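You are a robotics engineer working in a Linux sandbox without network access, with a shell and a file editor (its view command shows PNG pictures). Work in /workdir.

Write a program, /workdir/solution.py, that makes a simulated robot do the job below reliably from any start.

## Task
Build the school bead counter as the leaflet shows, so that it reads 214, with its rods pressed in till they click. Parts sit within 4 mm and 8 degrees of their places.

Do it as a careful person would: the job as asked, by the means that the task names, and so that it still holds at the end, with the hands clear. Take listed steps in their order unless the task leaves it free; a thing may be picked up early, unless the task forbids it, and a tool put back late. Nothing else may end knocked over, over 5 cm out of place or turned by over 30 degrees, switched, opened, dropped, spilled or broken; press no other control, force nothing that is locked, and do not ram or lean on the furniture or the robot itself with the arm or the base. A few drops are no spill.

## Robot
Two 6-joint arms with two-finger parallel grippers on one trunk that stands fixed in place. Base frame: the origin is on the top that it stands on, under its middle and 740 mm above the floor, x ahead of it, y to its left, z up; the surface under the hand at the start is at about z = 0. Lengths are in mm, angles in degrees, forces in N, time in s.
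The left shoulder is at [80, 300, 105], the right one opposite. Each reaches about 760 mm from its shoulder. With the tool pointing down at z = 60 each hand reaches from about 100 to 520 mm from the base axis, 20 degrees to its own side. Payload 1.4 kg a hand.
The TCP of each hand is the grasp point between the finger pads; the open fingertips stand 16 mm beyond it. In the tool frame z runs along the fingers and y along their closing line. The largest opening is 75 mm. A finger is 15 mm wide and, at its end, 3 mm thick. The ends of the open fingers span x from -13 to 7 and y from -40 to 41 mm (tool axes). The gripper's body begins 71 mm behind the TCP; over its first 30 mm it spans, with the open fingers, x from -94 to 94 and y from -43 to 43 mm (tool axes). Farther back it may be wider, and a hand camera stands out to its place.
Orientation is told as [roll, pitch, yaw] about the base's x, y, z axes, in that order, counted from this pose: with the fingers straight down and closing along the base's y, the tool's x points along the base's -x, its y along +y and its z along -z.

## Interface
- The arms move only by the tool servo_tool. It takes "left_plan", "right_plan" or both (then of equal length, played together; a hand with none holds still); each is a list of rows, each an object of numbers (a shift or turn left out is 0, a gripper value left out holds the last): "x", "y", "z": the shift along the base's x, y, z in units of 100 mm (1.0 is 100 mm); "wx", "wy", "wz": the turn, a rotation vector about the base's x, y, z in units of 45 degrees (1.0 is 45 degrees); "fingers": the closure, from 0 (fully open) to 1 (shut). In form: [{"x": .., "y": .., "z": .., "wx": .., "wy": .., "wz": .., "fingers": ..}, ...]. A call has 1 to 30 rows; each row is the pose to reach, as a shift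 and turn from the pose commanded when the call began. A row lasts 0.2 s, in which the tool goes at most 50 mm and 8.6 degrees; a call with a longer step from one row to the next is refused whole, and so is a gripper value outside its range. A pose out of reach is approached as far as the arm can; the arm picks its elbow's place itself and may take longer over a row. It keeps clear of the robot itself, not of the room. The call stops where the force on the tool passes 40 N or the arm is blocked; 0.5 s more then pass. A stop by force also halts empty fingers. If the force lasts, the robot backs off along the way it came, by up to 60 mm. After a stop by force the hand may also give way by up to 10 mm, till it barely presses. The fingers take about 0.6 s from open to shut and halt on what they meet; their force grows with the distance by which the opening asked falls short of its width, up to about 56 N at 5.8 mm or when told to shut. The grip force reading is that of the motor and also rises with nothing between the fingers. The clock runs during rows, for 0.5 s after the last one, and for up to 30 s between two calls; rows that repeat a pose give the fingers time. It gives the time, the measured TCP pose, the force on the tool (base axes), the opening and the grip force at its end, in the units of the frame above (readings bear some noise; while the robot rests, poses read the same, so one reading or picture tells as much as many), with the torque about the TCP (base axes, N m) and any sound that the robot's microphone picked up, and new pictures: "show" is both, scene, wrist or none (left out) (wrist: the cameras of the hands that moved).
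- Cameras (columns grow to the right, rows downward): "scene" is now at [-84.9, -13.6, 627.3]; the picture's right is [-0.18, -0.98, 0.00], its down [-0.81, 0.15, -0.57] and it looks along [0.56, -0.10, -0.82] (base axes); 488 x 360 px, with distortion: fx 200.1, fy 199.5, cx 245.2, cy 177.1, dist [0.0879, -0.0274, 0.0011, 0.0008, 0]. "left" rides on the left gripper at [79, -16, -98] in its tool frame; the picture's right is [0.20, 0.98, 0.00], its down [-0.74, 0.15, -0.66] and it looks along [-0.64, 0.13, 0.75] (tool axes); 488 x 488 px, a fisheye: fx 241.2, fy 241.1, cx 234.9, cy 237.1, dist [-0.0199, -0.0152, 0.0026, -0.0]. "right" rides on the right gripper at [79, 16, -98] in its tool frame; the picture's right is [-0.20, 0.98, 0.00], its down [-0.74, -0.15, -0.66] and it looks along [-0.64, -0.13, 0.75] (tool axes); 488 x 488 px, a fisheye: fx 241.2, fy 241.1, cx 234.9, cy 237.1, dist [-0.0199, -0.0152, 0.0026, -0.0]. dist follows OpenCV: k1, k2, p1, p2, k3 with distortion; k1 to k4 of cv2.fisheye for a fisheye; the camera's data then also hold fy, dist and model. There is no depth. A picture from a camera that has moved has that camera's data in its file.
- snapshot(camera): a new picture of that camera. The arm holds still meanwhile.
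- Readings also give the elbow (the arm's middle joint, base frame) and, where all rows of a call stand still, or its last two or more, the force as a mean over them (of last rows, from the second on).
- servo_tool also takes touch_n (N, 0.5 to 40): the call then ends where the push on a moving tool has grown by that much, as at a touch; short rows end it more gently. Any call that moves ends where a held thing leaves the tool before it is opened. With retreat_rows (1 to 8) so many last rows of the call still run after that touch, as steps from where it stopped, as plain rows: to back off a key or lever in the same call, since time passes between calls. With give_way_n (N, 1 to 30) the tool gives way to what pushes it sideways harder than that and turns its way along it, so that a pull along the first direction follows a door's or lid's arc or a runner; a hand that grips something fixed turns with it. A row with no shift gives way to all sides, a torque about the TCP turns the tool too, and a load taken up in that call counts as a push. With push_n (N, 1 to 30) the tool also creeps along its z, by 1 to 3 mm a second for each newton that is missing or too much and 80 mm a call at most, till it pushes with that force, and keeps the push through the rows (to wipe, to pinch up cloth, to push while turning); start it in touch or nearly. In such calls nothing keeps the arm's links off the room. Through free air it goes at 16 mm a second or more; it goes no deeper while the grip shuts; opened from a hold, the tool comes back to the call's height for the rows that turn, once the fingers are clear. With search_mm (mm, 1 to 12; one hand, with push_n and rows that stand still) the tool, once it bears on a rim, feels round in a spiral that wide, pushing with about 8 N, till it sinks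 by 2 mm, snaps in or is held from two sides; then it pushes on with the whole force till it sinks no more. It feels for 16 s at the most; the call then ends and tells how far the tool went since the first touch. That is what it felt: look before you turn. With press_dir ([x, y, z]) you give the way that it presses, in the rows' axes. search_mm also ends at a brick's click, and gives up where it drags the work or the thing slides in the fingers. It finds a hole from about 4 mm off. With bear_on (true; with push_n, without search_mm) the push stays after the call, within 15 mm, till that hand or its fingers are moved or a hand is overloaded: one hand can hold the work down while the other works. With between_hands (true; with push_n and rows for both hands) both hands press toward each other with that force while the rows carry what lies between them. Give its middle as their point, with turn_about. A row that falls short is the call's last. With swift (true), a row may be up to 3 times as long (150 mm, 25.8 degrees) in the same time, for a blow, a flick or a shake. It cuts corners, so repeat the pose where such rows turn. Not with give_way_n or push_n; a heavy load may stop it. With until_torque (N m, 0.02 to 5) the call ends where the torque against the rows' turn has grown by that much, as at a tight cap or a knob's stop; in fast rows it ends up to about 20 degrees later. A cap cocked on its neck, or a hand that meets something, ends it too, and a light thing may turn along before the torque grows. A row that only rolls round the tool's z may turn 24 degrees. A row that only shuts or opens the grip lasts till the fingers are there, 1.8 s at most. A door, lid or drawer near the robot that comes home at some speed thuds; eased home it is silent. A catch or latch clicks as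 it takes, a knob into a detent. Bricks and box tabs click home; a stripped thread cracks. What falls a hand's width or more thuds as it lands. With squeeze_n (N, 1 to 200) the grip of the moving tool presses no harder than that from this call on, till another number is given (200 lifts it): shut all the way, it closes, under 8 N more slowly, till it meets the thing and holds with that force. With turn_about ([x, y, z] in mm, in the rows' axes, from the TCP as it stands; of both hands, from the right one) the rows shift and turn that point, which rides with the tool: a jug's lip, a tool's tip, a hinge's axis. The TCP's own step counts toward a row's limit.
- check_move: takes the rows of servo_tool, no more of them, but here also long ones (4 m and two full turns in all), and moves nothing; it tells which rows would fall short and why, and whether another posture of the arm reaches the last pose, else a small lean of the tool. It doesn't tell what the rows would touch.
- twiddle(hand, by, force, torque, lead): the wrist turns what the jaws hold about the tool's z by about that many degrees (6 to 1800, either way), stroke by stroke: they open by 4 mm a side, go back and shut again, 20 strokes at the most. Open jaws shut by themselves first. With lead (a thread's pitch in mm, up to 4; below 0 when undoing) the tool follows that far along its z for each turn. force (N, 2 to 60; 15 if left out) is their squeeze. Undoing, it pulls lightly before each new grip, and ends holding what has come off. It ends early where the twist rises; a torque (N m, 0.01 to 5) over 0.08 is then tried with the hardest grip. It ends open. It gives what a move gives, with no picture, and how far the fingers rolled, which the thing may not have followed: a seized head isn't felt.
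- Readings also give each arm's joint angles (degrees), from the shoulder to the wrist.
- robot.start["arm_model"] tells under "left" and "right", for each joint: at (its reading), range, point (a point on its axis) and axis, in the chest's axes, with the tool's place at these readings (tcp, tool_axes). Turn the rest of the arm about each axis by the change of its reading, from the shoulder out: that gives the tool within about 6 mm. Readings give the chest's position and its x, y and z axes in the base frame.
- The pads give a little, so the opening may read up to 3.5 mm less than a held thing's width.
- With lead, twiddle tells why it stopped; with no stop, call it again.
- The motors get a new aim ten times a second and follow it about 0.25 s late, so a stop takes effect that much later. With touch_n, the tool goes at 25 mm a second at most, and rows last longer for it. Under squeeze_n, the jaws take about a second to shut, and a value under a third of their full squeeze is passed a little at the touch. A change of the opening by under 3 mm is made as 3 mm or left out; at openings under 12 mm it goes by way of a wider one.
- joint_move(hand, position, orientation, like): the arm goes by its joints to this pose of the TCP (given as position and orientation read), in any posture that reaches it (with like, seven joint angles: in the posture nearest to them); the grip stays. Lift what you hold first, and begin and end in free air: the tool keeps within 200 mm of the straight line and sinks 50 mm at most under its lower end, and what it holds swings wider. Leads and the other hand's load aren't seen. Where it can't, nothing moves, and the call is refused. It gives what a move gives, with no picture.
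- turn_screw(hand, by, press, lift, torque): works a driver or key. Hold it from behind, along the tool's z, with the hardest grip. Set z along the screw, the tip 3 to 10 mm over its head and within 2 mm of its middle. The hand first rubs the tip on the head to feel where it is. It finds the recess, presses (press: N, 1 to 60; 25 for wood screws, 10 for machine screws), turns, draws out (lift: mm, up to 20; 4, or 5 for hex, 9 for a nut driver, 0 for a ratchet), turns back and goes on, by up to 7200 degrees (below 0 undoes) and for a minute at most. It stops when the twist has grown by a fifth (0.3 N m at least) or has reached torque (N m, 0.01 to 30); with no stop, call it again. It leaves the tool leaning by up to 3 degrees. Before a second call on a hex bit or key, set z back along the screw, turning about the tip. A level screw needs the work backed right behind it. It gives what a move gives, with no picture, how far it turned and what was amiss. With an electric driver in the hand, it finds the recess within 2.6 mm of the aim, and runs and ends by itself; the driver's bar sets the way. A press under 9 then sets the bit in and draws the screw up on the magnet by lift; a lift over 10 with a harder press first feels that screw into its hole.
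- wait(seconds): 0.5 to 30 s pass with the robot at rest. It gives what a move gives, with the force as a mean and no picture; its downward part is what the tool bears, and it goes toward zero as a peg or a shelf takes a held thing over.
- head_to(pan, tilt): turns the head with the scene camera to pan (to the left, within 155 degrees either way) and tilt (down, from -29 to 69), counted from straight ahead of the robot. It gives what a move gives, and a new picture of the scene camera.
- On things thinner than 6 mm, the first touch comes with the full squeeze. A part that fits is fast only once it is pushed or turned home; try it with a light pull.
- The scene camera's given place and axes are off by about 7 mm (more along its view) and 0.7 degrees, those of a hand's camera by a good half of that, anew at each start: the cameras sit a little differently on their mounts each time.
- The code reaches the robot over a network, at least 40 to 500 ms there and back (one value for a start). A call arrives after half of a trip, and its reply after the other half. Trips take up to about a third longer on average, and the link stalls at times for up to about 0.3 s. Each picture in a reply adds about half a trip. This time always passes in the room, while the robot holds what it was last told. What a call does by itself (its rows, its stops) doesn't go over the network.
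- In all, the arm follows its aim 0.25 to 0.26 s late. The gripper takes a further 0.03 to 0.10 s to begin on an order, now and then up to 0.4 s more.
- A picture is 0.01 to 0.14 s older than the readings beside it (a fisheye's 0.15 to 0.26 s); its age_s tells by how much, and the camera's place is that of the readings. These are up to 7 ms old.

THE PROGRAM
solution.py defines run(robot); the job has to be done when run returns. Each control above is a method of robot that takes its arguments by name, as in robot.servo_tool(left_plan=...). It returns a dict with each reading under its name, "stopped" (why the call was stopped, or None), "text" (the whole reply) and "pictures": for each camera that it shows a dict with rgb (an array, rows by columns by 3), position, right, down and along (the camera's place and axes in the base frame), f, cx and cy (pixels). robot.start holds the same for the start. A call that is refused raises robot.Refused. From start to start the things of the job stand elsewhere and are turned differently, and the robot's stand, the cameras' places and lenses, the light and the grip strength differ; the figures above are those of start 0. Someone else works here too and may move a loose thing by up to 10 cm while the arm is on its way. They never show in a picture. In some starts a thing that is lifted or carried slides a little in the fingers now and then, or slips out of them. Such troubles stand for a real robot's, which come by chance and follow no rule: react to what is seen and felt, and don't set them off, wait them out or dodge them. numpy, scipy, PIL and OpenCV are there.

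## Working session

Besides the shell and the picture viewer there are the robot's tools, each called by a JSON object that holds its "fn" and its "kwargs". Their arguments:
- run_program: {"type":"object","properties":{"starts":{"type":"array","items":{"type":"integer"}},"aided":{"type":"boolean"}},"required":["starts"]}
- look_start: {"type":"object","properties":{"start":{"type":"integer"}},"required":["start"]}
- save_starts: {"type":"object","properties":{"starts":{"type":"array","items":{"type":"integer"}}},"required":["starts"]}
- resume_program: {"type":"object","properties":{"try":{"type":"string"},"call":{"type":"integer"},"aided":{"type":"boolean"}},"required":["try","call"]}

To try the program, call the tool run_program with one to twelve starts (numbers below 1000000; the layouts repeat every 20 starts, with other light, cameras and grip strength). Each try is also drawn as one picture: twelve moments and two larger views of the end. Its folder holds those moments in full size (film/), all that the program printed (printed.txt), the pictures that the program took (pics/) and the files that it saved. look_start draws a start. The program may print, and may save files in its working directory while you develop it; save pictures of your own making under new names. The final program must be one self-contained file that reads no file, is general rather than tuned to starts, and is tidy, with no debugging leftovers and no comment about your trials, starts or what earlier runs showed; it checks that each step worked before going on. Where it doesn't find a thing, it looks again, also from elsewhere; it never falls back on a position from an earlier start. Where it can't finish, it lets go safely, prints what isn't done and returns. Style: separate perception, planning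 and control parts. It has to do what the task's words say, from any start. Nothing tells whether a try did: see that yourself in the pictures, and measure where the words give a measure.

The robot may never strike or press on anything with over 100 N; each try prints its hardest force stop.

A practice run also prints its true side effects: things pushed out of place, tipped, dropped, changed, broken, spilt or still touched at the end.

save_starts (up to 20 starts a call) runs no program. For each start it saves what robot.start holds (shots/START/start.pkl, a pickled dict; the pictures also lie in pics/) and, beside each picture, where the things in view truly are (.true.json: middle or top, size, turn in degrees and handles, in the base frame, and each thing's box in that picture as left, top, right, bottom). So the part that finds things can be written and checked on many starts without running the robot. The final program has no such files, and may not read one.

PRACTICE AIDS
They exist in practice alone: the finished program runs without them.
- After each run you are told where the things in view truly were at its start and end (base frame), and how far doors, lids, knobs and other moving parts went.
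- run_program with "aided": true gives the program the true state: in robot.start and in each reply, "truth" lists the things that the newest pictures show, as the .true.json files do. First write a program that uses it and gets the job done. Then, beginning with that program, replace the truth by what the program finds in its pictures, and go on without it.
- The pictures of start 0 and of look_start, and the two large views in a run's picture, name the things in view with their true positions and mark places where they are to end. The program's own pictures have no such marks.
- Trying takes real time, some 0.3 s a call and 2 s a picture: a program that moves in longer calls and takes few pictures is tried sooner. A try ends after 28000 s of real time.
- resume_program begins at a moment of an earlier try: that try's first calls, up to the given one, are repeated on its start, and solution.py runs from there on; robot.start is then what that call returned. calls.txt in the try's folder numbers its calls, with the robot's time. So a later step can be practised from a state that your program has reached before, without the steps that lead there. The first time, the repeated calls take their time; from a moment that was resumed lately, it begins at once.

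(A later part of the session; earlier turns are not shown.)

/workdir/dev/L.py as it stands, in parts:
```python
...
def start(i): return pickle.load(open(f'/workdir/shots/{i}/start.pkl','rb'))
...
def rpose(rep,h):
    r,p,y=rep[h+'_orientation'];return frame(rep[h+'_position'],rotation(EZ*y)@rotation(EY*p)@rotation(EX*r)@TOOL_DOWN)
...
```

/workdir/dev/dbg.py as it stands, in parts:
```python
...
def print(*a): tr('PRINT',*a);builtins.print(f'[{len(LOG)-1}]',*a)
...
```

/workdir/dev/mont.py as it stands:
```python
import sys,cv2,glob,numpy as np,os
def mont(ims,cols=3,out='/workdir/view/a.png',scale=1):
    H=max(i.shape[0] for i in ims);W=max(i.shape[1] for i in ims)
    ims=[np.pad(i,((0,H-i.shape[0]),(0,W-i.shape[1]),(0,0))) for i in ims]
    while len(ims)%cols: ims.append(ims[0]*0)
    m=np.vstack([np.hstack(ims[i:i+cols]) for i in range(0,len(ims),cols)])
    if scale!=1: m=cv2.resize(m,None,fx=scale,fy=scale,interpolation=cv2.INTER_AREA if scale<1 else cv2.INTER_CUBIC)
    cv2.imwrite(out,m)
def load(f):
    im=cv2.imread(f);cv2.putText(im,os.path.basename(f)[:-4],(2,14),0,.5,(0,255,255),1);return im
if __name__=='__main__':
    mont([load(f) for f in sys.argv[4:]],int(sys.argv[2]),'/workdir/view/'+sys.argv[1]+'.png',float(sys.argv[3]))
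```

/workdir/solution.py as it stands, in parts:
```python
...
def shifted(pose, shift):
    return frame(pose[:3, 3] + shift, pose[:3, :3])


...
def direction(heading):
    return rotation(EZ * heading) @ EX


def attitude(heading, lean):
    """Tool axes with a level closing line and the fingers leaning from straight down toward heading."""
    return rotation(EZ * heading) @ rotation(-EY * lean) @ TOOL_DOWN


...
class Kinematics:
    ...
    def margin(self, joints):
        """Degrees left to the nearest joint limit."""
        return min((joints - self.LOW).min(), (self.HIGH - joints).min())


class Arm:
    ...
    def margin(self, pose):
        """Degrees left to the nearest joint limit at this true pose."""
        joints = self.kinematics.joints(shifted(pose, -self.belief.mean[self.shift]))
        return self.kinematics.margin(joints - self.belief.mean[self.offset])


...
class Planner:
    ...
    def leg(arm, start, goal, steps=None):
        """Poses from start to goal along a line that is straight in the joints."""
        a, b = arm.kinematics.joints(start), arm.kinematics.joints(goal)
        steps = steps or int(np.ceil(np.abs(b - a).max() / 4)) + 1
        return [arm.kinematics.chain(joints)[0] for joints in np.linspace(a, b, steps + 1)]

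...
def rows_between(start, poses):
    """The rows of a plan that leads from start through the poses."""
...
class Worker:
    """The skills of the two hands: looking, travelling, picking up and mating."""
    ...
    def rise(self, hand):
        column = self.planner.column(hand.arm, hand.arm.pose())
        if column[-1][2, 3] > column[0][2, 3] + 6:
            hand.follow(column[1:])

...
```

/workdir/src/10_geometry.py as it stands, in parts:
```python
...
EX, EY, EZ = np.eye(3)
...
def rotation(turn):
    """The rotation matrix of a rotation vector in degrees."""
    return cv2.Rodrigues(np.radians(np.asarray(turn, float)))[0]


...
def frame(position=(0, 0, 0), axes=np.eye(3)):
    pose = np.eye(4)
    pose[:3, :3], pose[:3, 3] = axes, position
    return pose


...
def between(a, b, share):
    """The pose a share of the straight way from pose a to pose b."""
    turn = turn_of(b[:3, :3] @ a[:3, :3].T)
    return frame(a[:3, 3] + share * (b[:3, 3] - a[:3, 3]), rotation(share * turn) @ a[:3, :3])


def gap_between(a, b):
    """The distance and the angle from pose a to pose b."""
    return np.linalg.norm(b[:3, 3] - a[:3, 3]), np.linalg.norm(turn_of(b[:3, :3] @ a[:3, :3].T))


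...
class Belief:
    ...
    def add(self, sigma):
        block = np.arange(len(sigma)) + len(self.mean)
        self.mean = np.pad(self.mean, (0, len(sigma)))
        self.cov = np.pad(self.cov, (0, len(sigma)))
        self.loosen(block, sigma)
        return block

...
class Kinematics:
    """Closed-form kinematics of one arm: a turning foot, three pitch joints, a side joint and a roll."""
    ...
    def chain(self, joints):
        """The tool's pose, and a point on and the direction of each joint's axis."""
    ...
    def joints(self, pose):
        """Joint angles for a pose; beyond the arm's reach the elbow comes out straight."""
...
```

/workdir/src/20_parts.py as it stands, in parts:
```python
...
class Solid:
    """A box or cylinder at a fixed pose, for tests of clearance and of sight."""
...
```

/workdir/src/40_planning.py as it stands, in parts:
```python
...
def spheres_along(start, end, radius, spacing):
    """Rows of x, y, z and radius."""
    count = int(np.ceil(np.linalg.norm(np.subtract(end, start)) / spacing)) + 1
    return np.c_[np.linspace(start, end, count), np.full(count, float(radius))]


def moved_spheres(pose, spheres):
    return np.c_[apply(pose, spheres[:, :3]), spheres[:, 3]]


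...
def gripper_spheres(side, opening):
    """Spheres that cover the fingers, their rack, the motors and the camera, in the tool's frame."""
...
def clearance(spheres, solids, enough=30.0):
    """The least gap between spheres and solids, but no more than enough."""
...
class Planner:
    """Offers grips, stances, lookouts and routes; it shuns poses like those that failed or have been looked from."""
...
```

View /workdir/view/a.png

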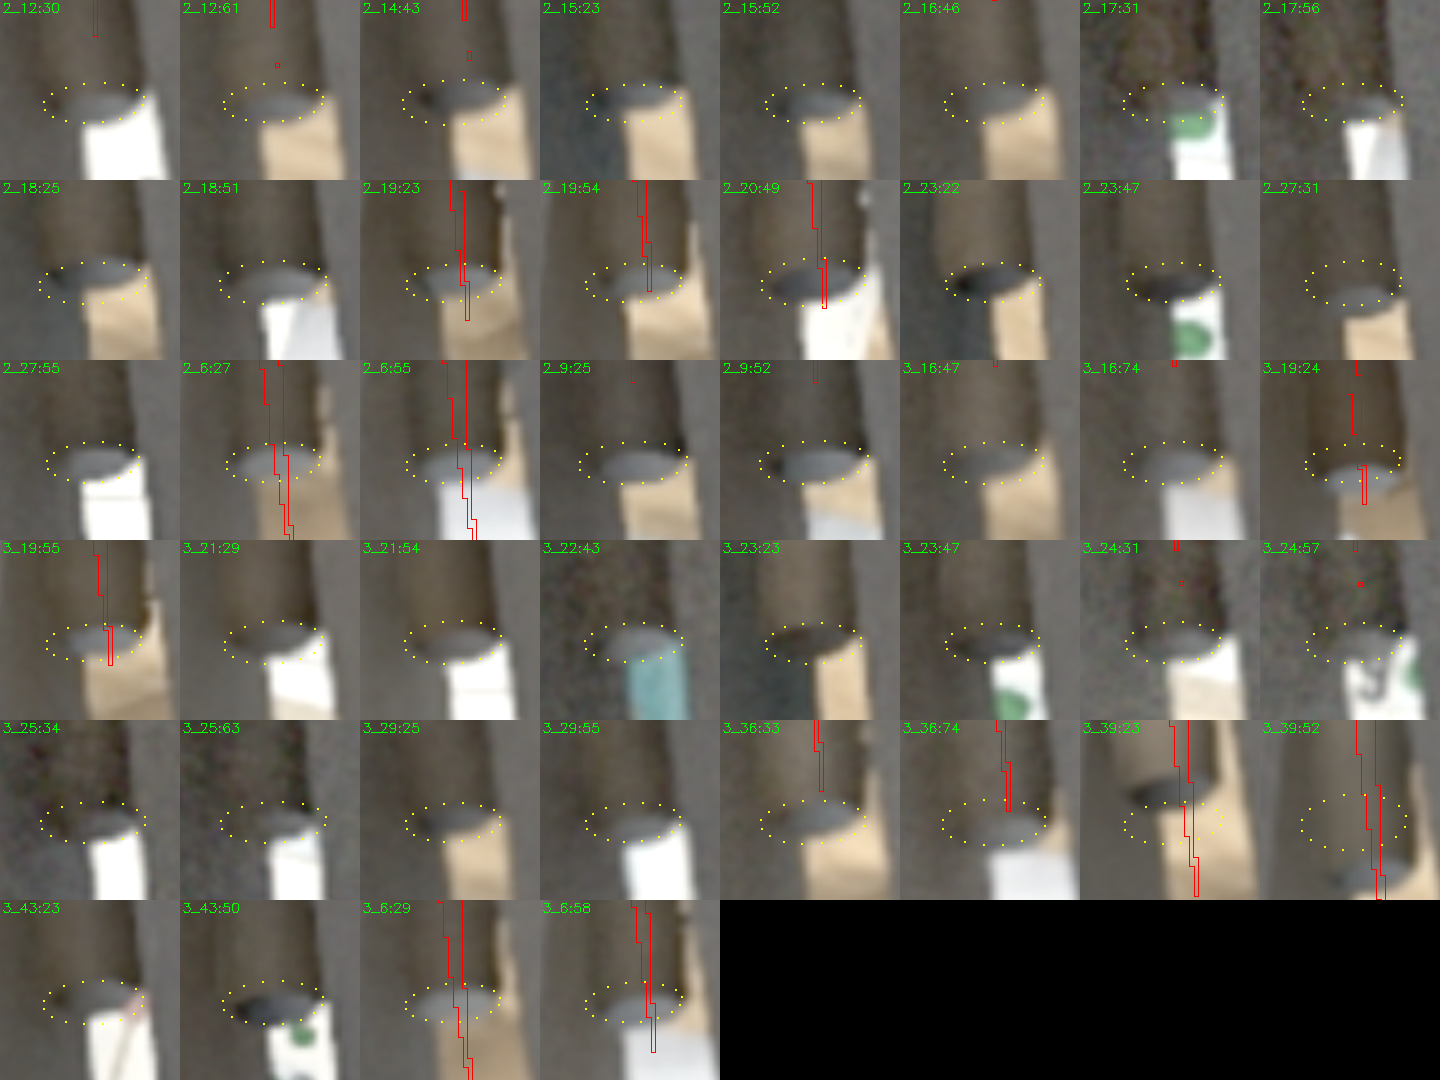

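```bash
cd /workdir; for f in runs/0{08,09,10,11,12,13}_*/trace.txt; do echo "$(basename $(dirname $f)) $(grep -c 'HEARD snap' $f) $(grep -c 'push 25' $f) $(grep -c 'push 33' $f)"; done | awk '{printf "%s:%s/%s/%s  ", $1,$2,$3,$4} END {print ""}'; cat runs/0{08,09,10,11,12,13}_*/trace.txt | grep -o "HEARD.*" | sort | uniq -c | sort -rn | head; sed -n 150,178p runs/013_start16/trace.txt | cut -c1-250;  sed -n 168,178p runs/013_start36/trace.txt | cut -c1-250
```

```text
008_start0:3/0/0  008_start1:3/0/0  008_start14:3/0/0  009_start10:3/0/0  009_start11:3/0/0  009_start12:3/0/0  009_start13:3/0/0  009_start2:3/0/0  009_start3:3/0/0  009_start4:3/0/0  009_start5:3/0/0  009_start6:3/0/0  009_start7:3/0/0  009_start8:3/0/0  009_start9:3/0/0  010_start9://  011_start3:3/0/0  012_start12:3/0/0  012_start14:3/0/0  012_start15:3/0/0  012_start16:3/0/0  012_start17:3/0/0  012_start18:3/0/0  012_start19:3/0/0  012_start20:3/0/0  012_start23:3/0/0  012_start27:3/0/0  012_start6:3/0/0  012_start9:3/0/0  013_start16:3/0/0  013_start19:3/1/0  013_start21:3/0/0  013_start22:3/0/0  013_start23:3/0/0  013_start24:3/0/0  013_start25:3/0/0  013_start29:3/0/0  013_start36:3/0/0  013_start39:1/5/4  013_start43:2/6/6  013_start6:3/0/0  
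    117 HEARD snap STOP None
      1 HEARD thud STOP None
[272 492s] unsettled [-0.7  0.5 -3.6] 0.6 F [-0.9  1.   0.1]
[273 494s] push 0 rest [ 0.5  0.1 -3.7] F [-0.7  0.4 -0.4] w 32.0
[273 494s] entered [ -0.3  -0.4 -18.7]
[274 496s] push 0 rest [-0.1 -0.8 -3. ] F [-0.4 -0.3  0.3] w 32.0
[278 501s] look B99/r91/r95/Y85/G99/G99 rt95/H99 RL99 | G [ 309.9 -112.4   49.6] e[11.9  4.6 -0.4] seat [-0.6 -0.3  0.1  0.  -0.   0. ] sense -9.0
[278 501s] == threading a green bead
[281 510s] chosen Grip r [247. 175.  23.] L20 d-39 m24 82.2 [10.0] rejected 0
[281 510s] PICK green bead r [247. 175.  23.] L20 d-39 m24 o 50
[285 521s] look bt99 G96 G74 | G [251.  178.2  10.5] e[10.   4.2 -0.5] sense -9.0
[287 523s] look bt98 G96 G81 | G [251.1 178.2  10.5] e[10.1  4.2 -0.5] sense -9.0
[291 529s] grasped 33.0 [ 2.  -0.  14.3] [-20.    0.  -53.7]
[292 529s] chosen Stance r [ 308. -115.  181.] L20 d7 m16 25.9 None rejected 0
[295 537s] look G*99 B97/r68/r94/r93/R99/R99/Y93/G99/G99 bt99 | B [257.9 -81.   15. ] e[11.9  4.   0. ] | G [ 312.6 -111.   192.5] e[13.6  6.  -0.5] held [-1.2  0.1 -1.1  0.1 -0.5 -0. ] sense -9.0
[297 539s] look G*99 B99/r84/r95/r88/R99/R99/Y99/G99/G95 bt99 | B [257.9 -80.8  15. ] e[11.9  4.2  0. ] | G [ 309.  -113.7  185.5] e[13.   6.3 -1.5] held [-1.2  0.1 -1.1  0.2 -0.5 -0.1] sense -9.0
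[299 542s] look G*98 B99/r85/r93/r93/R99/R99/Y90/G99/G99 bt99 | B [257.9 -80.7  15. ] e[11.9  4.3  0. ] | G [ 310.4 -113.2  169.9] e[13.4  5.8 -1.1] held [-1.2  0.1 -1.1  0.2 -0.6 -0.1] sense -9.0
[300 545s] push 0 rest [-0.1 -0.1 -0.2] F [ 0.2  0.3 -0.5] w 33.0
[300 545s] entered [ -0.    0.1 -15.2]
[301 548s] push 0 rest [0.3 0.3 1.1] F [-0.5 -0.2 -0.6] w 33.0
[305 552s] look B97/r76/r93/r91/R99/R94/Y90/G99/G99 bt99 | G [ 309.3 -111.8   62.5] e[11.3  4.2 -0.5] seat [-0.1 -0.1  0.  -0.  -0.   0. ] sense -9.0
[305 552s] == threading a green bead
[307 559s] chosen Grip l [162. 298.  19.] L-40 d76 m25 57.5 [10.0] rejected 0
[307 559s] PICK green bead l [162. 298.  19.] L-40 d76 m25 o 50
[310 565s] look bt99 G92 | G [160.5 290.6   6.5] e[ 9.5  3.6 -0.5] sense -9.0
[311 567s] TEXT ["left hand out of reach, approached as far as the arm can: row 2 (row 2: the arm would meet the robot's body; short by 8.0 mm and 0.0 degrees)"]
[311 567s] PRINT threading a green bead: the left arm is held up
[313 569s] TEXT ["left hand out of reach, approached as far as the arm can: row 1 (row 1: the arm would meet the robot's body; short by 17.0 mm and 0.0 degrees)"]
[313 569s] PRINT threading a green bead: the left arm is held up
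[315 572s] TEXT ["left hand out of reach, approached as far as the arm can: row 1 (row 1: the arm would meet the robot's body; short by 18.0 mm and 0.0 degrees)"]
[315 572s] PRINT threading a green bead: the left arm is held up
[302 412s] lag 22.1 1.1 [ 8.1 -0.7 20.6] F [-0.7  0.5  0.6]
[303 413s] TEXT ["left hand out of reach, approached as far as the arm can: row 1 (row 1: the arm would meet the robot's body; short by 11.0 mm and 1.0 degrees)"]
[303 413s] lag 22.1 1.1 [ 8.1 -0.7 20.6] F [0.5 0.9 0.5]
[304 414s] TEXT ["left hand out of reach, approached as far as the arm can: row 1 (row 1: the arm would meet the robot's body; short by 11.0 mm and 1.0 degrees)"]
[304 414s] lag 22.0 1.1 [ 8.1 -0.8 20.5] F [ 0.1 -0.4  0.8]
[305 414s] TEXT ["left hand out of reach, approached as far as the arm can: row 1 (row 1: the arm would meet the robot's body; short by 12.0 mm and 1.0 degrees)"]
[305 414s] lag 22.0 1.1 [ 8.1 -0.8 20.5] F [0.  0.4 0.4]
[305 414s] PRINT threading a green bead: the left hand doesn't get to its place
[307 416s] TEXT ["left hand out of reach, approached as far as the arm can: row 1 (row 1: the arm would meet the robot's body; short by 16.0 mm and 0.0 degrees)"]
[307 416s] PRINT threading a green bead: the left arm is held up
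[309 418s] TEXT ["left hand out of reach, approached as far as the arm can: row 1 (row 1: the arm would meet the robot's body; short by 17.0 mm and 0.0 degrees)"]grep: runs/010_*/trace.txt: No such file or directory
grep: runs/010_*/trace.txt: No such file or directory
grep: runs/010_*/trace.txt: No such file or directory
cat: 'runs/010_*/trace.txt': No such file or directory
```

```bash
cd /workdir; cat dev/q.py; python3 - <<'EOF'
import pickle,numpy as np
np.set_printoptions(precision=1,suppress=True,linewidth=200)
for run,a,b in (('013_start16',306,315),('013_start36',296,308),('013_start23',131,140),('013_start43',396,404)):
    L=pickle.load(open(f'/workdir/runs/{run}/log.pkl','rb'));print(run)
    for i in range(a,b):
        n,k,r=L[i]
        rows=k.get('left_plan')
        print(i,n,rows and len(rows),rows and np.array([rows[-1][c] for c in ('x','y','z','wx','wy','wz')])*[100,100,100,45,45,45],r.get('left_position'),r.get('left_orientation'),r.get('left_joint angles'),[l[:150] for l in r['text'].split('\n') if 'meet' in l])
EOF
```

```text
from L import *
n,s=sys.argv[1],sys.argv[2]
L=pickle.load(open(f'/workdir/runs/{n}_start{s}/log.pkl','rb'))
for i in map(int,sys.argv[3:]):
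    name,kw,r=L[i];h='right' if 'right_plan' in kw else 'left'
    print(i,name,h,len(kw.get(h+'_plan',[])),r.get(h+'_position'),r.get(h+'_orientation'),r.get(h+'_joint angles'),r.get(h+'_elbow'))
013_start16
306 servo_tool None None [266.0, 478.4, 233.3] [0.3, -26.0, 41.4] [-40.6, -9.5, 0.0, 89.0, 74.4, 90.7, 0.8] []
307 check_move 20 [-104.2 -190.7 -214.4  -57.1   35.1   29.9] None None None []
308 servo_tool 13 [-106.  -180.  -133.1  -55.8   33.6   30.1] [160.0, 302.7, 101.1] [-1.0, 37.3, 74.4] [-45.0, -4.8, 0.0, 131.8, 86.2, 71.8, 24.2] []
309 servo_tool 2 [  0.5  -4.2 -34.6  -0.7   2.5   0.3] [159.1, 298.1, 69.2] [2.0, 39.0, 77.1] [-44.2, 0.1, 0.0, 136.7, 78.3, 71.8, 26.4] []
310 snapshot None None None None None []
311 servo_tool 4 [-13.5  -1.8 -36.6   0.5   0.8  -1.2] [156.9, 295.7, 57.4] [2.4, 39.1, 77.2] [-44.0, 1.5, 0.0, 138.8, 75.1, 71.9, 26.6] ["left hand out of reach, approached as far as the arm can: row 2 (row 2: the arm would meet the robot's body; short by 8.0 mm and 0.0 degrees)"]
312 servo_tool 2 [0. 0. 0. 0. 0. 0.] [156.9, 295.6, 57.4] [2.4, 39.1, 77.2] [-43.9, 1.5, 0.0, 138.8, 75.1, 71.9, 26.6] []
313 servo_tool 3 [21.  -0.2 53.8 -0.2 -7.1 -0.1] [156.8, 296.1, 57.6] [2.4, 39.1, 77.4] [-44.2, 1.4, 0.0, 138.7, 75.2, 71.9, 26.5] ["left hand out of reach, approached as far as the arm can: row 1 (row 1: the arm would meet the robot's body; short by 17.0 mm and 0.0 degrees)"]
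314 servo_tool 2 [0. 0. 0. 0. 0. 0.] [156.8, 295.7, 57.6] [2.4, 39.1, 77.2] [-44.0, 1.4, 0.0, 138.8, 75.2, 71.9, 26.6] []
013_start36
296 servo_tool 2 [  0.7  -3.3 -36.7  -0.7   3.5   0.5] [163.2, 300.8, 67.4] [1.8, 39.4, 77.6] [-44.5, 1.5, 0.0, 136.1, 77.7, 71.3, 26.5] []
297 snapshot None None None None None []
298 servo_tool 4 [-17.2  -4.1 -36.    0.8   1.4  -1.3] [156.4, 296.6, 53.8] [2.6, 39.3, 77.7] [-44.6, 2.3, 0.0, 139.2, 74.2, 72.1, 26.4] ["left hand out of reach, approached as far as the arm can: row 2 (row 2: the arm would meet the robot's body; short by 4.0 mm and 0.0 degrees)"]
299 servo_tool 2 [ -9.4   0.6 -22.    0.6   0.6  -0.9] [155.8, 297.4, 52.2] [2.5, 39.1, 77.8] [-44.8, 2.3, 0.0, 139.4, 73.8, 72.2, 26.3] ["left hand out of reach, approached as far as the arm can: row 1 (row 1: the arm would meet the robot's body; short by 10.0 mm and 1.0 degrees)"]
300 servo_tool 2 [ -8.7   0.5 -20.4   0.4   0.7  -0.7] [155.7, 297.0, 52.3] [2.5, 39.2, 77.7] [-44.7, 2.3, 0.0, 139.4, 73.8, 72.1, 26.4] ["left hand out of reach, approached as far as the arm can: row 1 (row 1: the arm would meet the robot's body; short by 11.0 mm and 1.0 degrees)"]
301 servo_tool 2 [ -8.6   0.6 -20.5   0.5   0.7  -0.7] [155.7, 297.0, 52.3] [2.5, 39.2, 77.7] [-44.7, 2.3, 0.0, 139.4, 73.8, 72.1, 26.4] ["left hand out of reach, approached as far as the arm can: row 1 (row 1: the arm would meet the robot's body; short by 11.0 mm and 1.0 degrees)"]
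302 servo_tool 2 [ -8.6   0.6 -20.5   0.5   0.7  -0.7] [155.7, 297.0, 52.3] [2.6, 39.2, 77.7] [-44.7, 2.3, 0.0, 139.4, 73.8, 72.1, 26.4] ["left hand out of reach, approached as far as the arm can: row 1 (row 1: the arm would meet the robot's body; short by 10.0 mm and 1.0 degrees)"]
303 servo_tool 2 [ -8.6   0.4 -20.5   0.5   0.6  -0.8] [155.7, 297.0, 52.3] [2.6, 39.2, 77.7] [-44.7, 2.3, 0.0, 139.4, 73.8, 72.1, 26.4] ["left hand out of reach, approached as far as the arm can: row 1 (row 1: the arm would meet the robot's body; short by 11.0 mm and 1.0 degrees)"]
304 servo_tool 2 [ -8.6   0.4 -20.5   0.5   0.6  -0.8] [155.7, 296.9, 52.2] [2.6, 39.2, 77.7] [-44.7, 2.3, 0.0, 139.4, 73.8, 72.1, 26.4] ["left hand out of reach, approached as far as the arm can: row 1 (row 1: the arm would meet the robot's body; short by 11.0 mm and 1.0 degrees)"]
305 servo_tool 2 [ -8.6   0.5 -20.4   0.5   0.6  -0.8] [155.7, 296.9, 52.2] [2.6, 39.2, 77.7] [-44.7, 2.3, 0.0, 139.4, 73.8, 72.1, 26.4] ["left hand out of reach, approached as far as the arm can: row 1 (row 1: the arm would meet the robot's body; short by 12.0 mm and 1.0 degrees)"]
306 servo_tool 2 [0. 0. 0. 0. 0. 0.] [155.7, 296.9, 52.2] [2.6, 39.2, 77.7] [-44.7, 2.3, 0.0, 139.4, 73.8, 72.1, 26.4] []
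307 servo_tool 4 [ 31.2  -1.9  65.8  -0.9 -11.1  -0.1] [155.6, 296.9, 52.2] [2.6, 39.2, 77.7] [-44.7, 2.4, 0.0, 139.4, 73.8, 72.1, 26.4] ["left hand out of reach, approached as far as the arm can: row 1 (row 1: the arm would meet the robot's body; short by 16.0 mm and 0.0 degrees)"]
013_start23
131 check_move 22 [-169.6 -254.4 -203.2   21.7   48.6  -51. ] None None None []
132 servo_tool 22 [ -87.3 -300.7  -22.    -1.1    4.6  -44.8] [198.9, 173.3, 215.1] [-1.8, -22.1, -2.7] [45.7, -22.8, 0.0, 101.2, 83.8, 103.5, 40.5] []
133 servo_tool 5 [-41.2 -15.2  -6.1   0.3  -0.4  -8.3] [158.1, 158.2, 208.9] [-1.4, -22.3, -11.1] [60.1, -25.7, 0.0, 104.2, 85.4, 105.8, 46.5] []
134 servo_tool 7 [ -47.    56.4 -126.3   36.7   28.3   -0.7] [110.7, 214.7, 81.7] [28.0, 13.6, -14.5] [59.5, -2.3, 0.0, 127.0, 84.5, 100.7, 44.5] []
135 snapshot None None None None None []
136 servo_tool 3 [ -2.2  -0.4 -34.   -0.1   1.1   0.5] [110.1, 215.6, 73.6] [28.0, 13.9, -14.3] [59.2, -1.6, 0.0, 128.4, 82.5, 100.5, 44.2] ["left hand out of reach, approached as far as the arm can: row 2 (row 2: the arm would meet the robot's body; short by 15.0 mm and 1.0 degrees)"]
137 servo_tool 2 [0. 0. 0. 0. 0. 0.] [110.1, 215.6, 73.6] [28.0, 13.9, -14.3] [59.2, -1.6, 0.0, 128.4, 82.5, 100.5, 44.2] []
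138 servo_tool 8 [ 46.  -56.8 132.9 -35.7 -29.5   0.1] [154.8, 159.7, 202.5] [0.3, -22.8, -11.9] [62.5, -25.9, 0.0, 105.8, 85.4, 107.7, 48.4] []
139 servo_tool 22 [140.2 243.4  27.1  -1.7  -2.4  45.2] [294.0, 399.1, 231.0] [-1.8, -24.6, 34.4] [-22.8, -12.2, 0.0, 91.5, 76.2, 93.0, 10.6] []
013_start43
396 check_move 22 [-144.8 -262.  -201.2   22.2   48.2  -51.4] None None None []
397 servo_tool 22 [ -70.6 -302.7  -21.4    1.     3.1  -43.8] [196.3, 174.7, 211.8] [-0.3, -23.5, -2.1] [48.2, -23.5, 0.0, 102.6, 83.9, 106.5, 43.6] []
398 servo_tool 5 [-40.  -19.6  -5.4   0.2  -1.   -8.2] [155.9, 155.9, 206.2] [0.1, -24.4, -10.5] [64.0, -25.7, 0.0, 105.0, 85.6, 109.5, 51.0] []
399 servo_tool 7 [ -47.3   58.7 -126.2   35.4   30.8   -0.7] [109.4, 214.6, 81.5] [27.7, 13.3, -14.3] [59.7, -2.8, 0.0, 127.3, 84.3, 100.4, 44.9] []
400 snapshot None None None None None []
401 servo_tool 3 [ -0.7   0.1 -34.    0.    1.    0.3] [109.0, 215.7, 74.4] [27.9, 13.7, -13.8] [59.3, -2.0, 0.0, 128.5, 82.7, 100.3, 44.8] ["left hand out of reach, approached as far as the arm can: row 1 (row 1: the arm would meet the robot's body; short by 4.0 mm and 0.0 degrees)"]
402 servo_tool 2 [0. 0. 0. 0. 0. 0.] [109.1, 215.9, 74.2] [27.9, 13.8, -13.9] [59.3, -1.9, 0.0, 128.5, 82.7, 100.3, 44.7] []
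403 servo_tool 8 [ 48.5 -55.8 133.2 -35.  -31.5   0.2] [157.0, 160.4, 203.4] [1.0, -24.5, -11.0] [63.5, -26.1, 0.0, 105.9, 85.5, 109.8, 50.2] []
```

```bash
cd /workdir/dev; cat > c1.py <<'EOF'
from L import *
import re
B=[];F=[];texts=set()
for f in sorted(glob.glob('/workdir/runs/0*/log.pkl')):
    L=pickle.load(open(f,'rb'));last={}
    for n,k,r in L:
        if n=='check_move' or n=='servo_tool':
            side='left' if 'left_plan' in k else 'right'
            if side in last and (n=='check_move' or 'meet' in r['text']):
                s=last[side];P=[s]+[frame(s[:3,3]+100*np.array([row.get(c,0) for c in 'xyz']),rotation(45*np.array([row.get(c,0) for c in ('wx','wy','wz')]))@s[:3,:3]) for row in k[side+'_plan']]
                m=re.search(r"row (\d+): the arm would meet (.*?); short by ([\d.]+) mm and ([\d.]+) deg",r['text'])
                if m:
                    i=int(m[1]);d,a=gap_between(P[i-1],P[i]);sh=max(float(m[3])/max(d,1e-6),0)
                    texts.add(m[2]);
                    if sh<0.97 or n=='servo_tool': B.append((side,between(P[i-1],P[i],max(0,1-sh)),n,os.path.basename(os.path.dirname(f)),d))
                    F+=[(side,p) for p in P[1:i]]
                elif 'short' not in r['text']: F+=[(side,p) for p in P[1:]]
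                if m and len(B)<3: print(r['text'])
        for side in ('left','right'):
            if side+'_position' in r: last[side]=rpose(r,side)
print(len(B),len(F),texts);pickle.dump((B,F),open('/tmp/bound.pkl','wb'))
EOF
python3 c1.py | cut -c1-900
```

```text
time_s: 198.5
left_position: [285.6, 464.8, 226.8]
left_orientation: [-0.4, -24.5, 36.6]
left_contact_force: [0.4, 0.9, 0.4]
left_torque: [0.0, -0.04, 0.03]
left_grip_width: 75.0
left_finger_force: 0.1
left_joint angles: [-36.4, -7.3, 0.0, 88.5, 74.2, 89.7, 0.2]
left_elbow: [48.8, 292.0, 367.0]
right_position: [138.3, -197.3, 111.7]
right_orientation: [-1.2, -19.0, 50.0]
right_contact_force: [-0.9, 1.0, -0.3]
right_torque: [-0.03, -0.03, -0.03]
right_grip_width: 32.9
right_finger_force: 59.1
right_joint angles: [54.6, -41.3, 0.0, 133.6, 68.9, 92.7, 4.4]
right_elbow: [-29.1, -425.9, 302.9]
right hand out of reach, approached as far as the arm can: row 6 (row 6: the arm would meet the robot's body; short by 5.0 mm and 0.0 degrees)
right joints allow a turn about the tool's z of: [120.0, 0.0]
chest position: [0.2, 0.2, 105.1]
chest axes: [[1.0, 0.0, 0.0], [0.0, 1.0, 0.0], [0.0, 0.0, 1.0]]
head pan, tilt: [-13.7, 62.9]
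time_s: 232.6
left_position: [285.4, 464.7, 226.6]
left_orientation: [-0.4, -24.5, 36.6]
left_contact_force: [0.5, 0.3, -0.5]
left_torque: [0.0, -0.02, -0.02]
left_grip_width: 75.0
left_finger_force: 0.1
left_joint angles: [-36.4, -7.3, 0.0, 88.6, 74.2, 89.6, 0.2]
left_elbow: [48.8, 292.0, 367.0]
right_position: [139.2, -196.7, 112.6]
right_orientation: [-0.7, -18.7, 49.9]
right_contact_force: [-0.9, 0.7, 0.3]
right_torque: [-0.01, -0.01, -0.02]
right_grip_width: 32.9
right_finger_force: 59.2
right_joint angles: [53.7, -40.7, 0.0, 133.3, 68.9, 91.9, 3.6]
right_elbow: [-29.9, -422.9, 304.9]
right hand out of reach, approached as far as the arm can: row 6 (row 6: the arm would meet the robot's body; short by 3.0 mm and 0.0 degrees)
right joints allow a turn about the tool's z of: [120.0, 0.0]
chest position: [0.2, 0.2, 105.1]
chest axes: [[1.0, 0.0, 0.0], [0.0, 1.0, 0.0], [0.0, 0.0, 1.0]]
head pan, tilt: [-13.7, 62.9]
592 17028 {"the robot's body", 'the other arm'}
```

```bash
cd /workdir/dev; cat > c2.py <<'EOF'
from L import *
np.set_printoptions(precision=0)
B,F=pickle.load(open('/tmp/bound.pkl','rb'))
class A: pass
arms={}
for s,y in (('left',300),('right',-300)):
    a=A();a.side=s;a.kinematics=Kinematics([60,y]);a.foot=a.kinematics.foot;arms[s]=a
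def feats(side,P):
    a=arms[side];j=a.kinematics.joints(P);pts=a.kinematics.chain(j)[1]
    g=gripper_spheres(side,50);G=moved_spheres(P,g)
    n=len(g);groups={'fing':G[:n-30],'rack':G[n-30:n-10],'motor':G[n-10:n-7],'arm':G[n-7:n-2],'wr':G[n-2:n-1],'cam':G[n-1:]}
    groups['fore']=spheres_along(pts[2],pts[3],45,20)[4:];groups['wrist']=spheres_along(pts[3],pts[4],45,20)
    sol={'pole':[Planner.POLE],'f0':[Solid(frame(a.foot),[40,40,50.],True)],'f1':[Solid(frame(a.foot+100*EZ),[55,55,50.],True)]}
    up=spheres_along(pts[1],pts[2],36,15)
    out={}
    for gn,S in groups.items():
        for sn,so in sol.items(): out[gn+'-'+sn]=clearance(S,so,200.)
        if gn not in('fore',): out[gn+'-up']=(np.linalg.norm(S[:,None,:3]-up[:,:3],axis=2)-S[:,3:]-up[:,3]).min()
    return j,out
if __name__=='__main__':
  seen=[]
  for side,P,n,run,d in B:
    if any(s==side and np.dot(gap_between(P,Q),[1,2])<45 for s,Q in seen) or d>80: continue
    seen.append((side,P));j,o=feats(side,P)
    print(side[0],P[:3,3],j,[(k,round(v)) for k,v in sorted(o.items(),key=lambda kv:kv[1])[:4]])
EOF
python3 c2.py | head -90 | cut -c1-200
```

```text
r [ 138. -199.  112.] [ 54. -42. 134.  69.  -3.  -4.] [('cam-up', -10), ('cam-f1', 9), ('arm-up', 16), ('arm-f1', 37)]
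r [142. 213.  29.] [75. 59. 39. 75. 33. 76.] [('fore-pole', 45), ('fing-pole', 153), ('rack-pole', 160), ('wr-pole', 163)]
r [136. 233.  64.] [77. 41. 68. 40. 26. 37.] [('fore-pole', 28), ('wrist-pole', 111), ('cam-pole', 134), ('motor-pole', 147)]
r [128. 222.  65.] [77. 47. 54. 58. 31. 55.] [('fore-pole', 28), ('wrist-pole', 129), ('fing-pole', 149), ('wr-pole', 154)]
r [142. 226.  19.] [76. 51. 59. 51. 30. 54.] [('fore-pole', 35), ('wrist-pole', 141), ('fing-pole', 160), ('rack-pole', 166)]
r [142. 215.  17.] [78. 38. 84. 25. 17. 25.] [('fore-pole', 23), ('wrist-pole', 88), ('cam-pole', 99), ('motor-pole', 125)]
l [129. 219. 108.] [-23. -11. 127.  85. -10.  25.] [('fing-f1', 23), ('fing-up', 24), ('cam-up', 45), ('rack-f1', 48)]
l [184. 264.  27.] [-21. -41. 153.  54.  15.  52.] [('arm-f1', 24), ('fing-f1', 25), ('rack-f1', 26), ('rack-up', 26)]
l [183. 254.  75.] [-39. -45. 144.  68.  28.  68.] [('fing-f1', 19), ('rack-f1', 20), ('fing-up', 23), ('rack-up', 27)]
l [186. 255.  61.] [-26. -37. 143.  66.  19.  72.] [('fing-up', 25), ('fing-f1', 25), ('rack-f1', 29), ('rack-up', 32)]
l [112. 164.  22.] [-75. -34. 151.  51.  18.  60.] [('fing-f1', 39), ('rack-f1', 42), ('rack-up', 42), ('wrist-f1', 43)]
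l [161. 322. 103.] [ 49.  -8. 130.  85. -17.  16.] [('fing-f1', 20), ('fing-up', 24), ('cam-up', 29), ('arm-up', 37)]
l [115. 200.  42.] [-65. -41. 149.  61.  13.  47.] [('arm-f1', 13), ('fing-f1', 17), ('fing-up', 18), ('rack-up', 18)]
l [115. 199.  62.] [-66. -38. 143.  69.  16.  64.] [('fing-f1', 13), ('fing-up', 14), ('rack-f1', 17), ('rack-up', 21)]
r [118. 209.  30.] [77. 56. 46. 74. 36. 87.] [('fore-pole', 34), ('fing-pole', 131), ('rack-pole', 135), ('wr-pole', 140)]
l [125. 195.  69.] [ -48.  -31.  139.   78.  -22. -103.] [('fing-f1', 19), ('fing-up', 22), ('rack-f1', 26), ('rack-up', 34)]
r [167. 286.  50.] [74. 56. 46. 44. 28. 37.] [('fore-pole', 45), ('wrist-pole', 160), ('wrist-up', 171), ('cam-pole', 185)]
l [165. 286.  20.] [  5. -30. 150.  58.   1.  38.] [('arm-f1', 12), ('fing-f1', 17), ('cam-f1', 18), ('rack-f1', 21)]
l [165. 290.  18.] [-36. -23. 150.  61.   6. -55.] [('fing-f1', 7), ('fing-up', 16), ('rack-f1', 16), ('rack-up', 18)]
l [100. 139.  30.] [-93. -31. 150.  51.  31.  73.] [('wrist-f1', 51), ('fing-f1', 53), ('motor-f1', 53), ('rack-f1', 55)]
l [155. 298.  58.] [ 45.   1. 139.  75. -18.  26.] [('fing-f1', 9), ('fing-up', 15), ('fing-f0', 25), ('rack-up', 27)]
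l [155. 292.  19.] [ 54.   4. 148.  62. -22.  29.] [('fing-f1', -1), ('rack-f1', 10), ('fing-f0', 14), ('fing-up', 21)]
r [160. 288.  71.] [ 78.  42.  72.  19.   3. -29.] [('fore-pole', 24), ('wrist-pole', 107), ('cam-pole', 109), ('arm-pole', 128)]
r [135. 232.  30.] [71. 61. 42. 58. 40.  2.] [('fore-pole', 69), ('cam-pole', 104), ('arm-pole', 144), ('cam-up', 154)]
r [127. 234.  28.] [ 70.  62.  45.  55.  41. -26.] [('fore-pole', 75), ('cam-pole', 92), ('arm-pole', 125), ('cam-up', 155)]
l [119. 215.  41.] [-31. -10. 140.  69.  -4.  43.] [('fing-f1', 21), ('fing-up', 25), ('fing-f0', 33), ('rack-up', 34)]
l [116. 225.  32.] [-43. -11. 141.  68.   5.  46.] [('fing-f1', 15), ('fing-up', 22), ('fing-f0', 26), ('rack-up', 30)]
l [110. 215.  70.] [-59.  -1. 129.  82.  10.  44.] [('fing-f1', 21), ('fing-up', 29), ('fing-f0', 41), ('rack-up', 54)]
l [145. 314.  63.] [  7.   1. 131.  85. -13. -68.] [('fing-f1', 1), ('fing-up', 13), ('fing-f0', 24), ('rack-up', 39)]
l [152. 307.  78.] [-16.   1. 129.  86.  -1. -52.] [('fing-f1', 5), ('fing-up', 12), ('fing-f0', 35), ('rack-up', 43)]
l [124. 214. 115.] [-25. -28. 130.  83.  -8.  42.] [('fing-f1', 15), ('fing-up', 25), ('rack-f1', 32), ('rack-up', 47)]
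l [119. 221.  54.] [-39.  -6. 135.  76. -20. -53.] [('cam-f1', 15), ('cam-up', 23), ('fing-f1', 26), ('fing-up', 33)]
l [118. 218.  59.] [-25.  -8. 137.  73. -11.  25.] [('fing-f1', 17), ('fing-up', 25), ('fing-f0', 32), ('cam-up', 34)]
```

```bash
cd /workdir; cat > dev/exp_guard.py <<'EOF'

import pickle,re
def run(robot):
    w=Worker(robot);h=w.hands[1];arm=h.arm;K=arm.kinematics
    w.busy=h;w.rise(h)
    g=np.random.default_rng(int(abs(robot.start['right_position'][1])*10+robot.start['left_position'][0]*100));out=[]
    while len(out)<500:
        az=g.uniform(-100,45);r=g.uniform(30,130);z=g.uniform(15,130)
        axes=attitude(g.uniform(0,360),g.uniform(0,50))@rotation(EZ*g.uniform(0,360))
        end=frame(arm.foot+r*direction(az)+z*EZ,axes);way=direction(az+g.uniform(-30,30))*g.uniform(110,170)
        line=[shifted(end,way*s) for s in np.linspace(1,0,12)]
        ok=list(itertools.takewhile(lambda p:K.margin(K.joints(p))>2,line))
        if len(ok)<5 or np.linalg.norm((ok[-1][:3,3]-arm.foot)[:2])>170: continue
        route=w.planner.leg(arm,arm.reading,ok[0],6)[1:]+ok[1:]
        try: t=robot.check_move(left_plan=rows_between(arm.reading,route))['text']
        except robot.Refused as e: t='refused'
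        out.append((route,t))
    pickle.dump((arm.foot,out),open('guard.pkl','wb'));print(out[0][1][:400],out[1][1][:400])
EOF
cat src/*.py dev/exp_guard.py > solution.py
```

```text
(no output)
```

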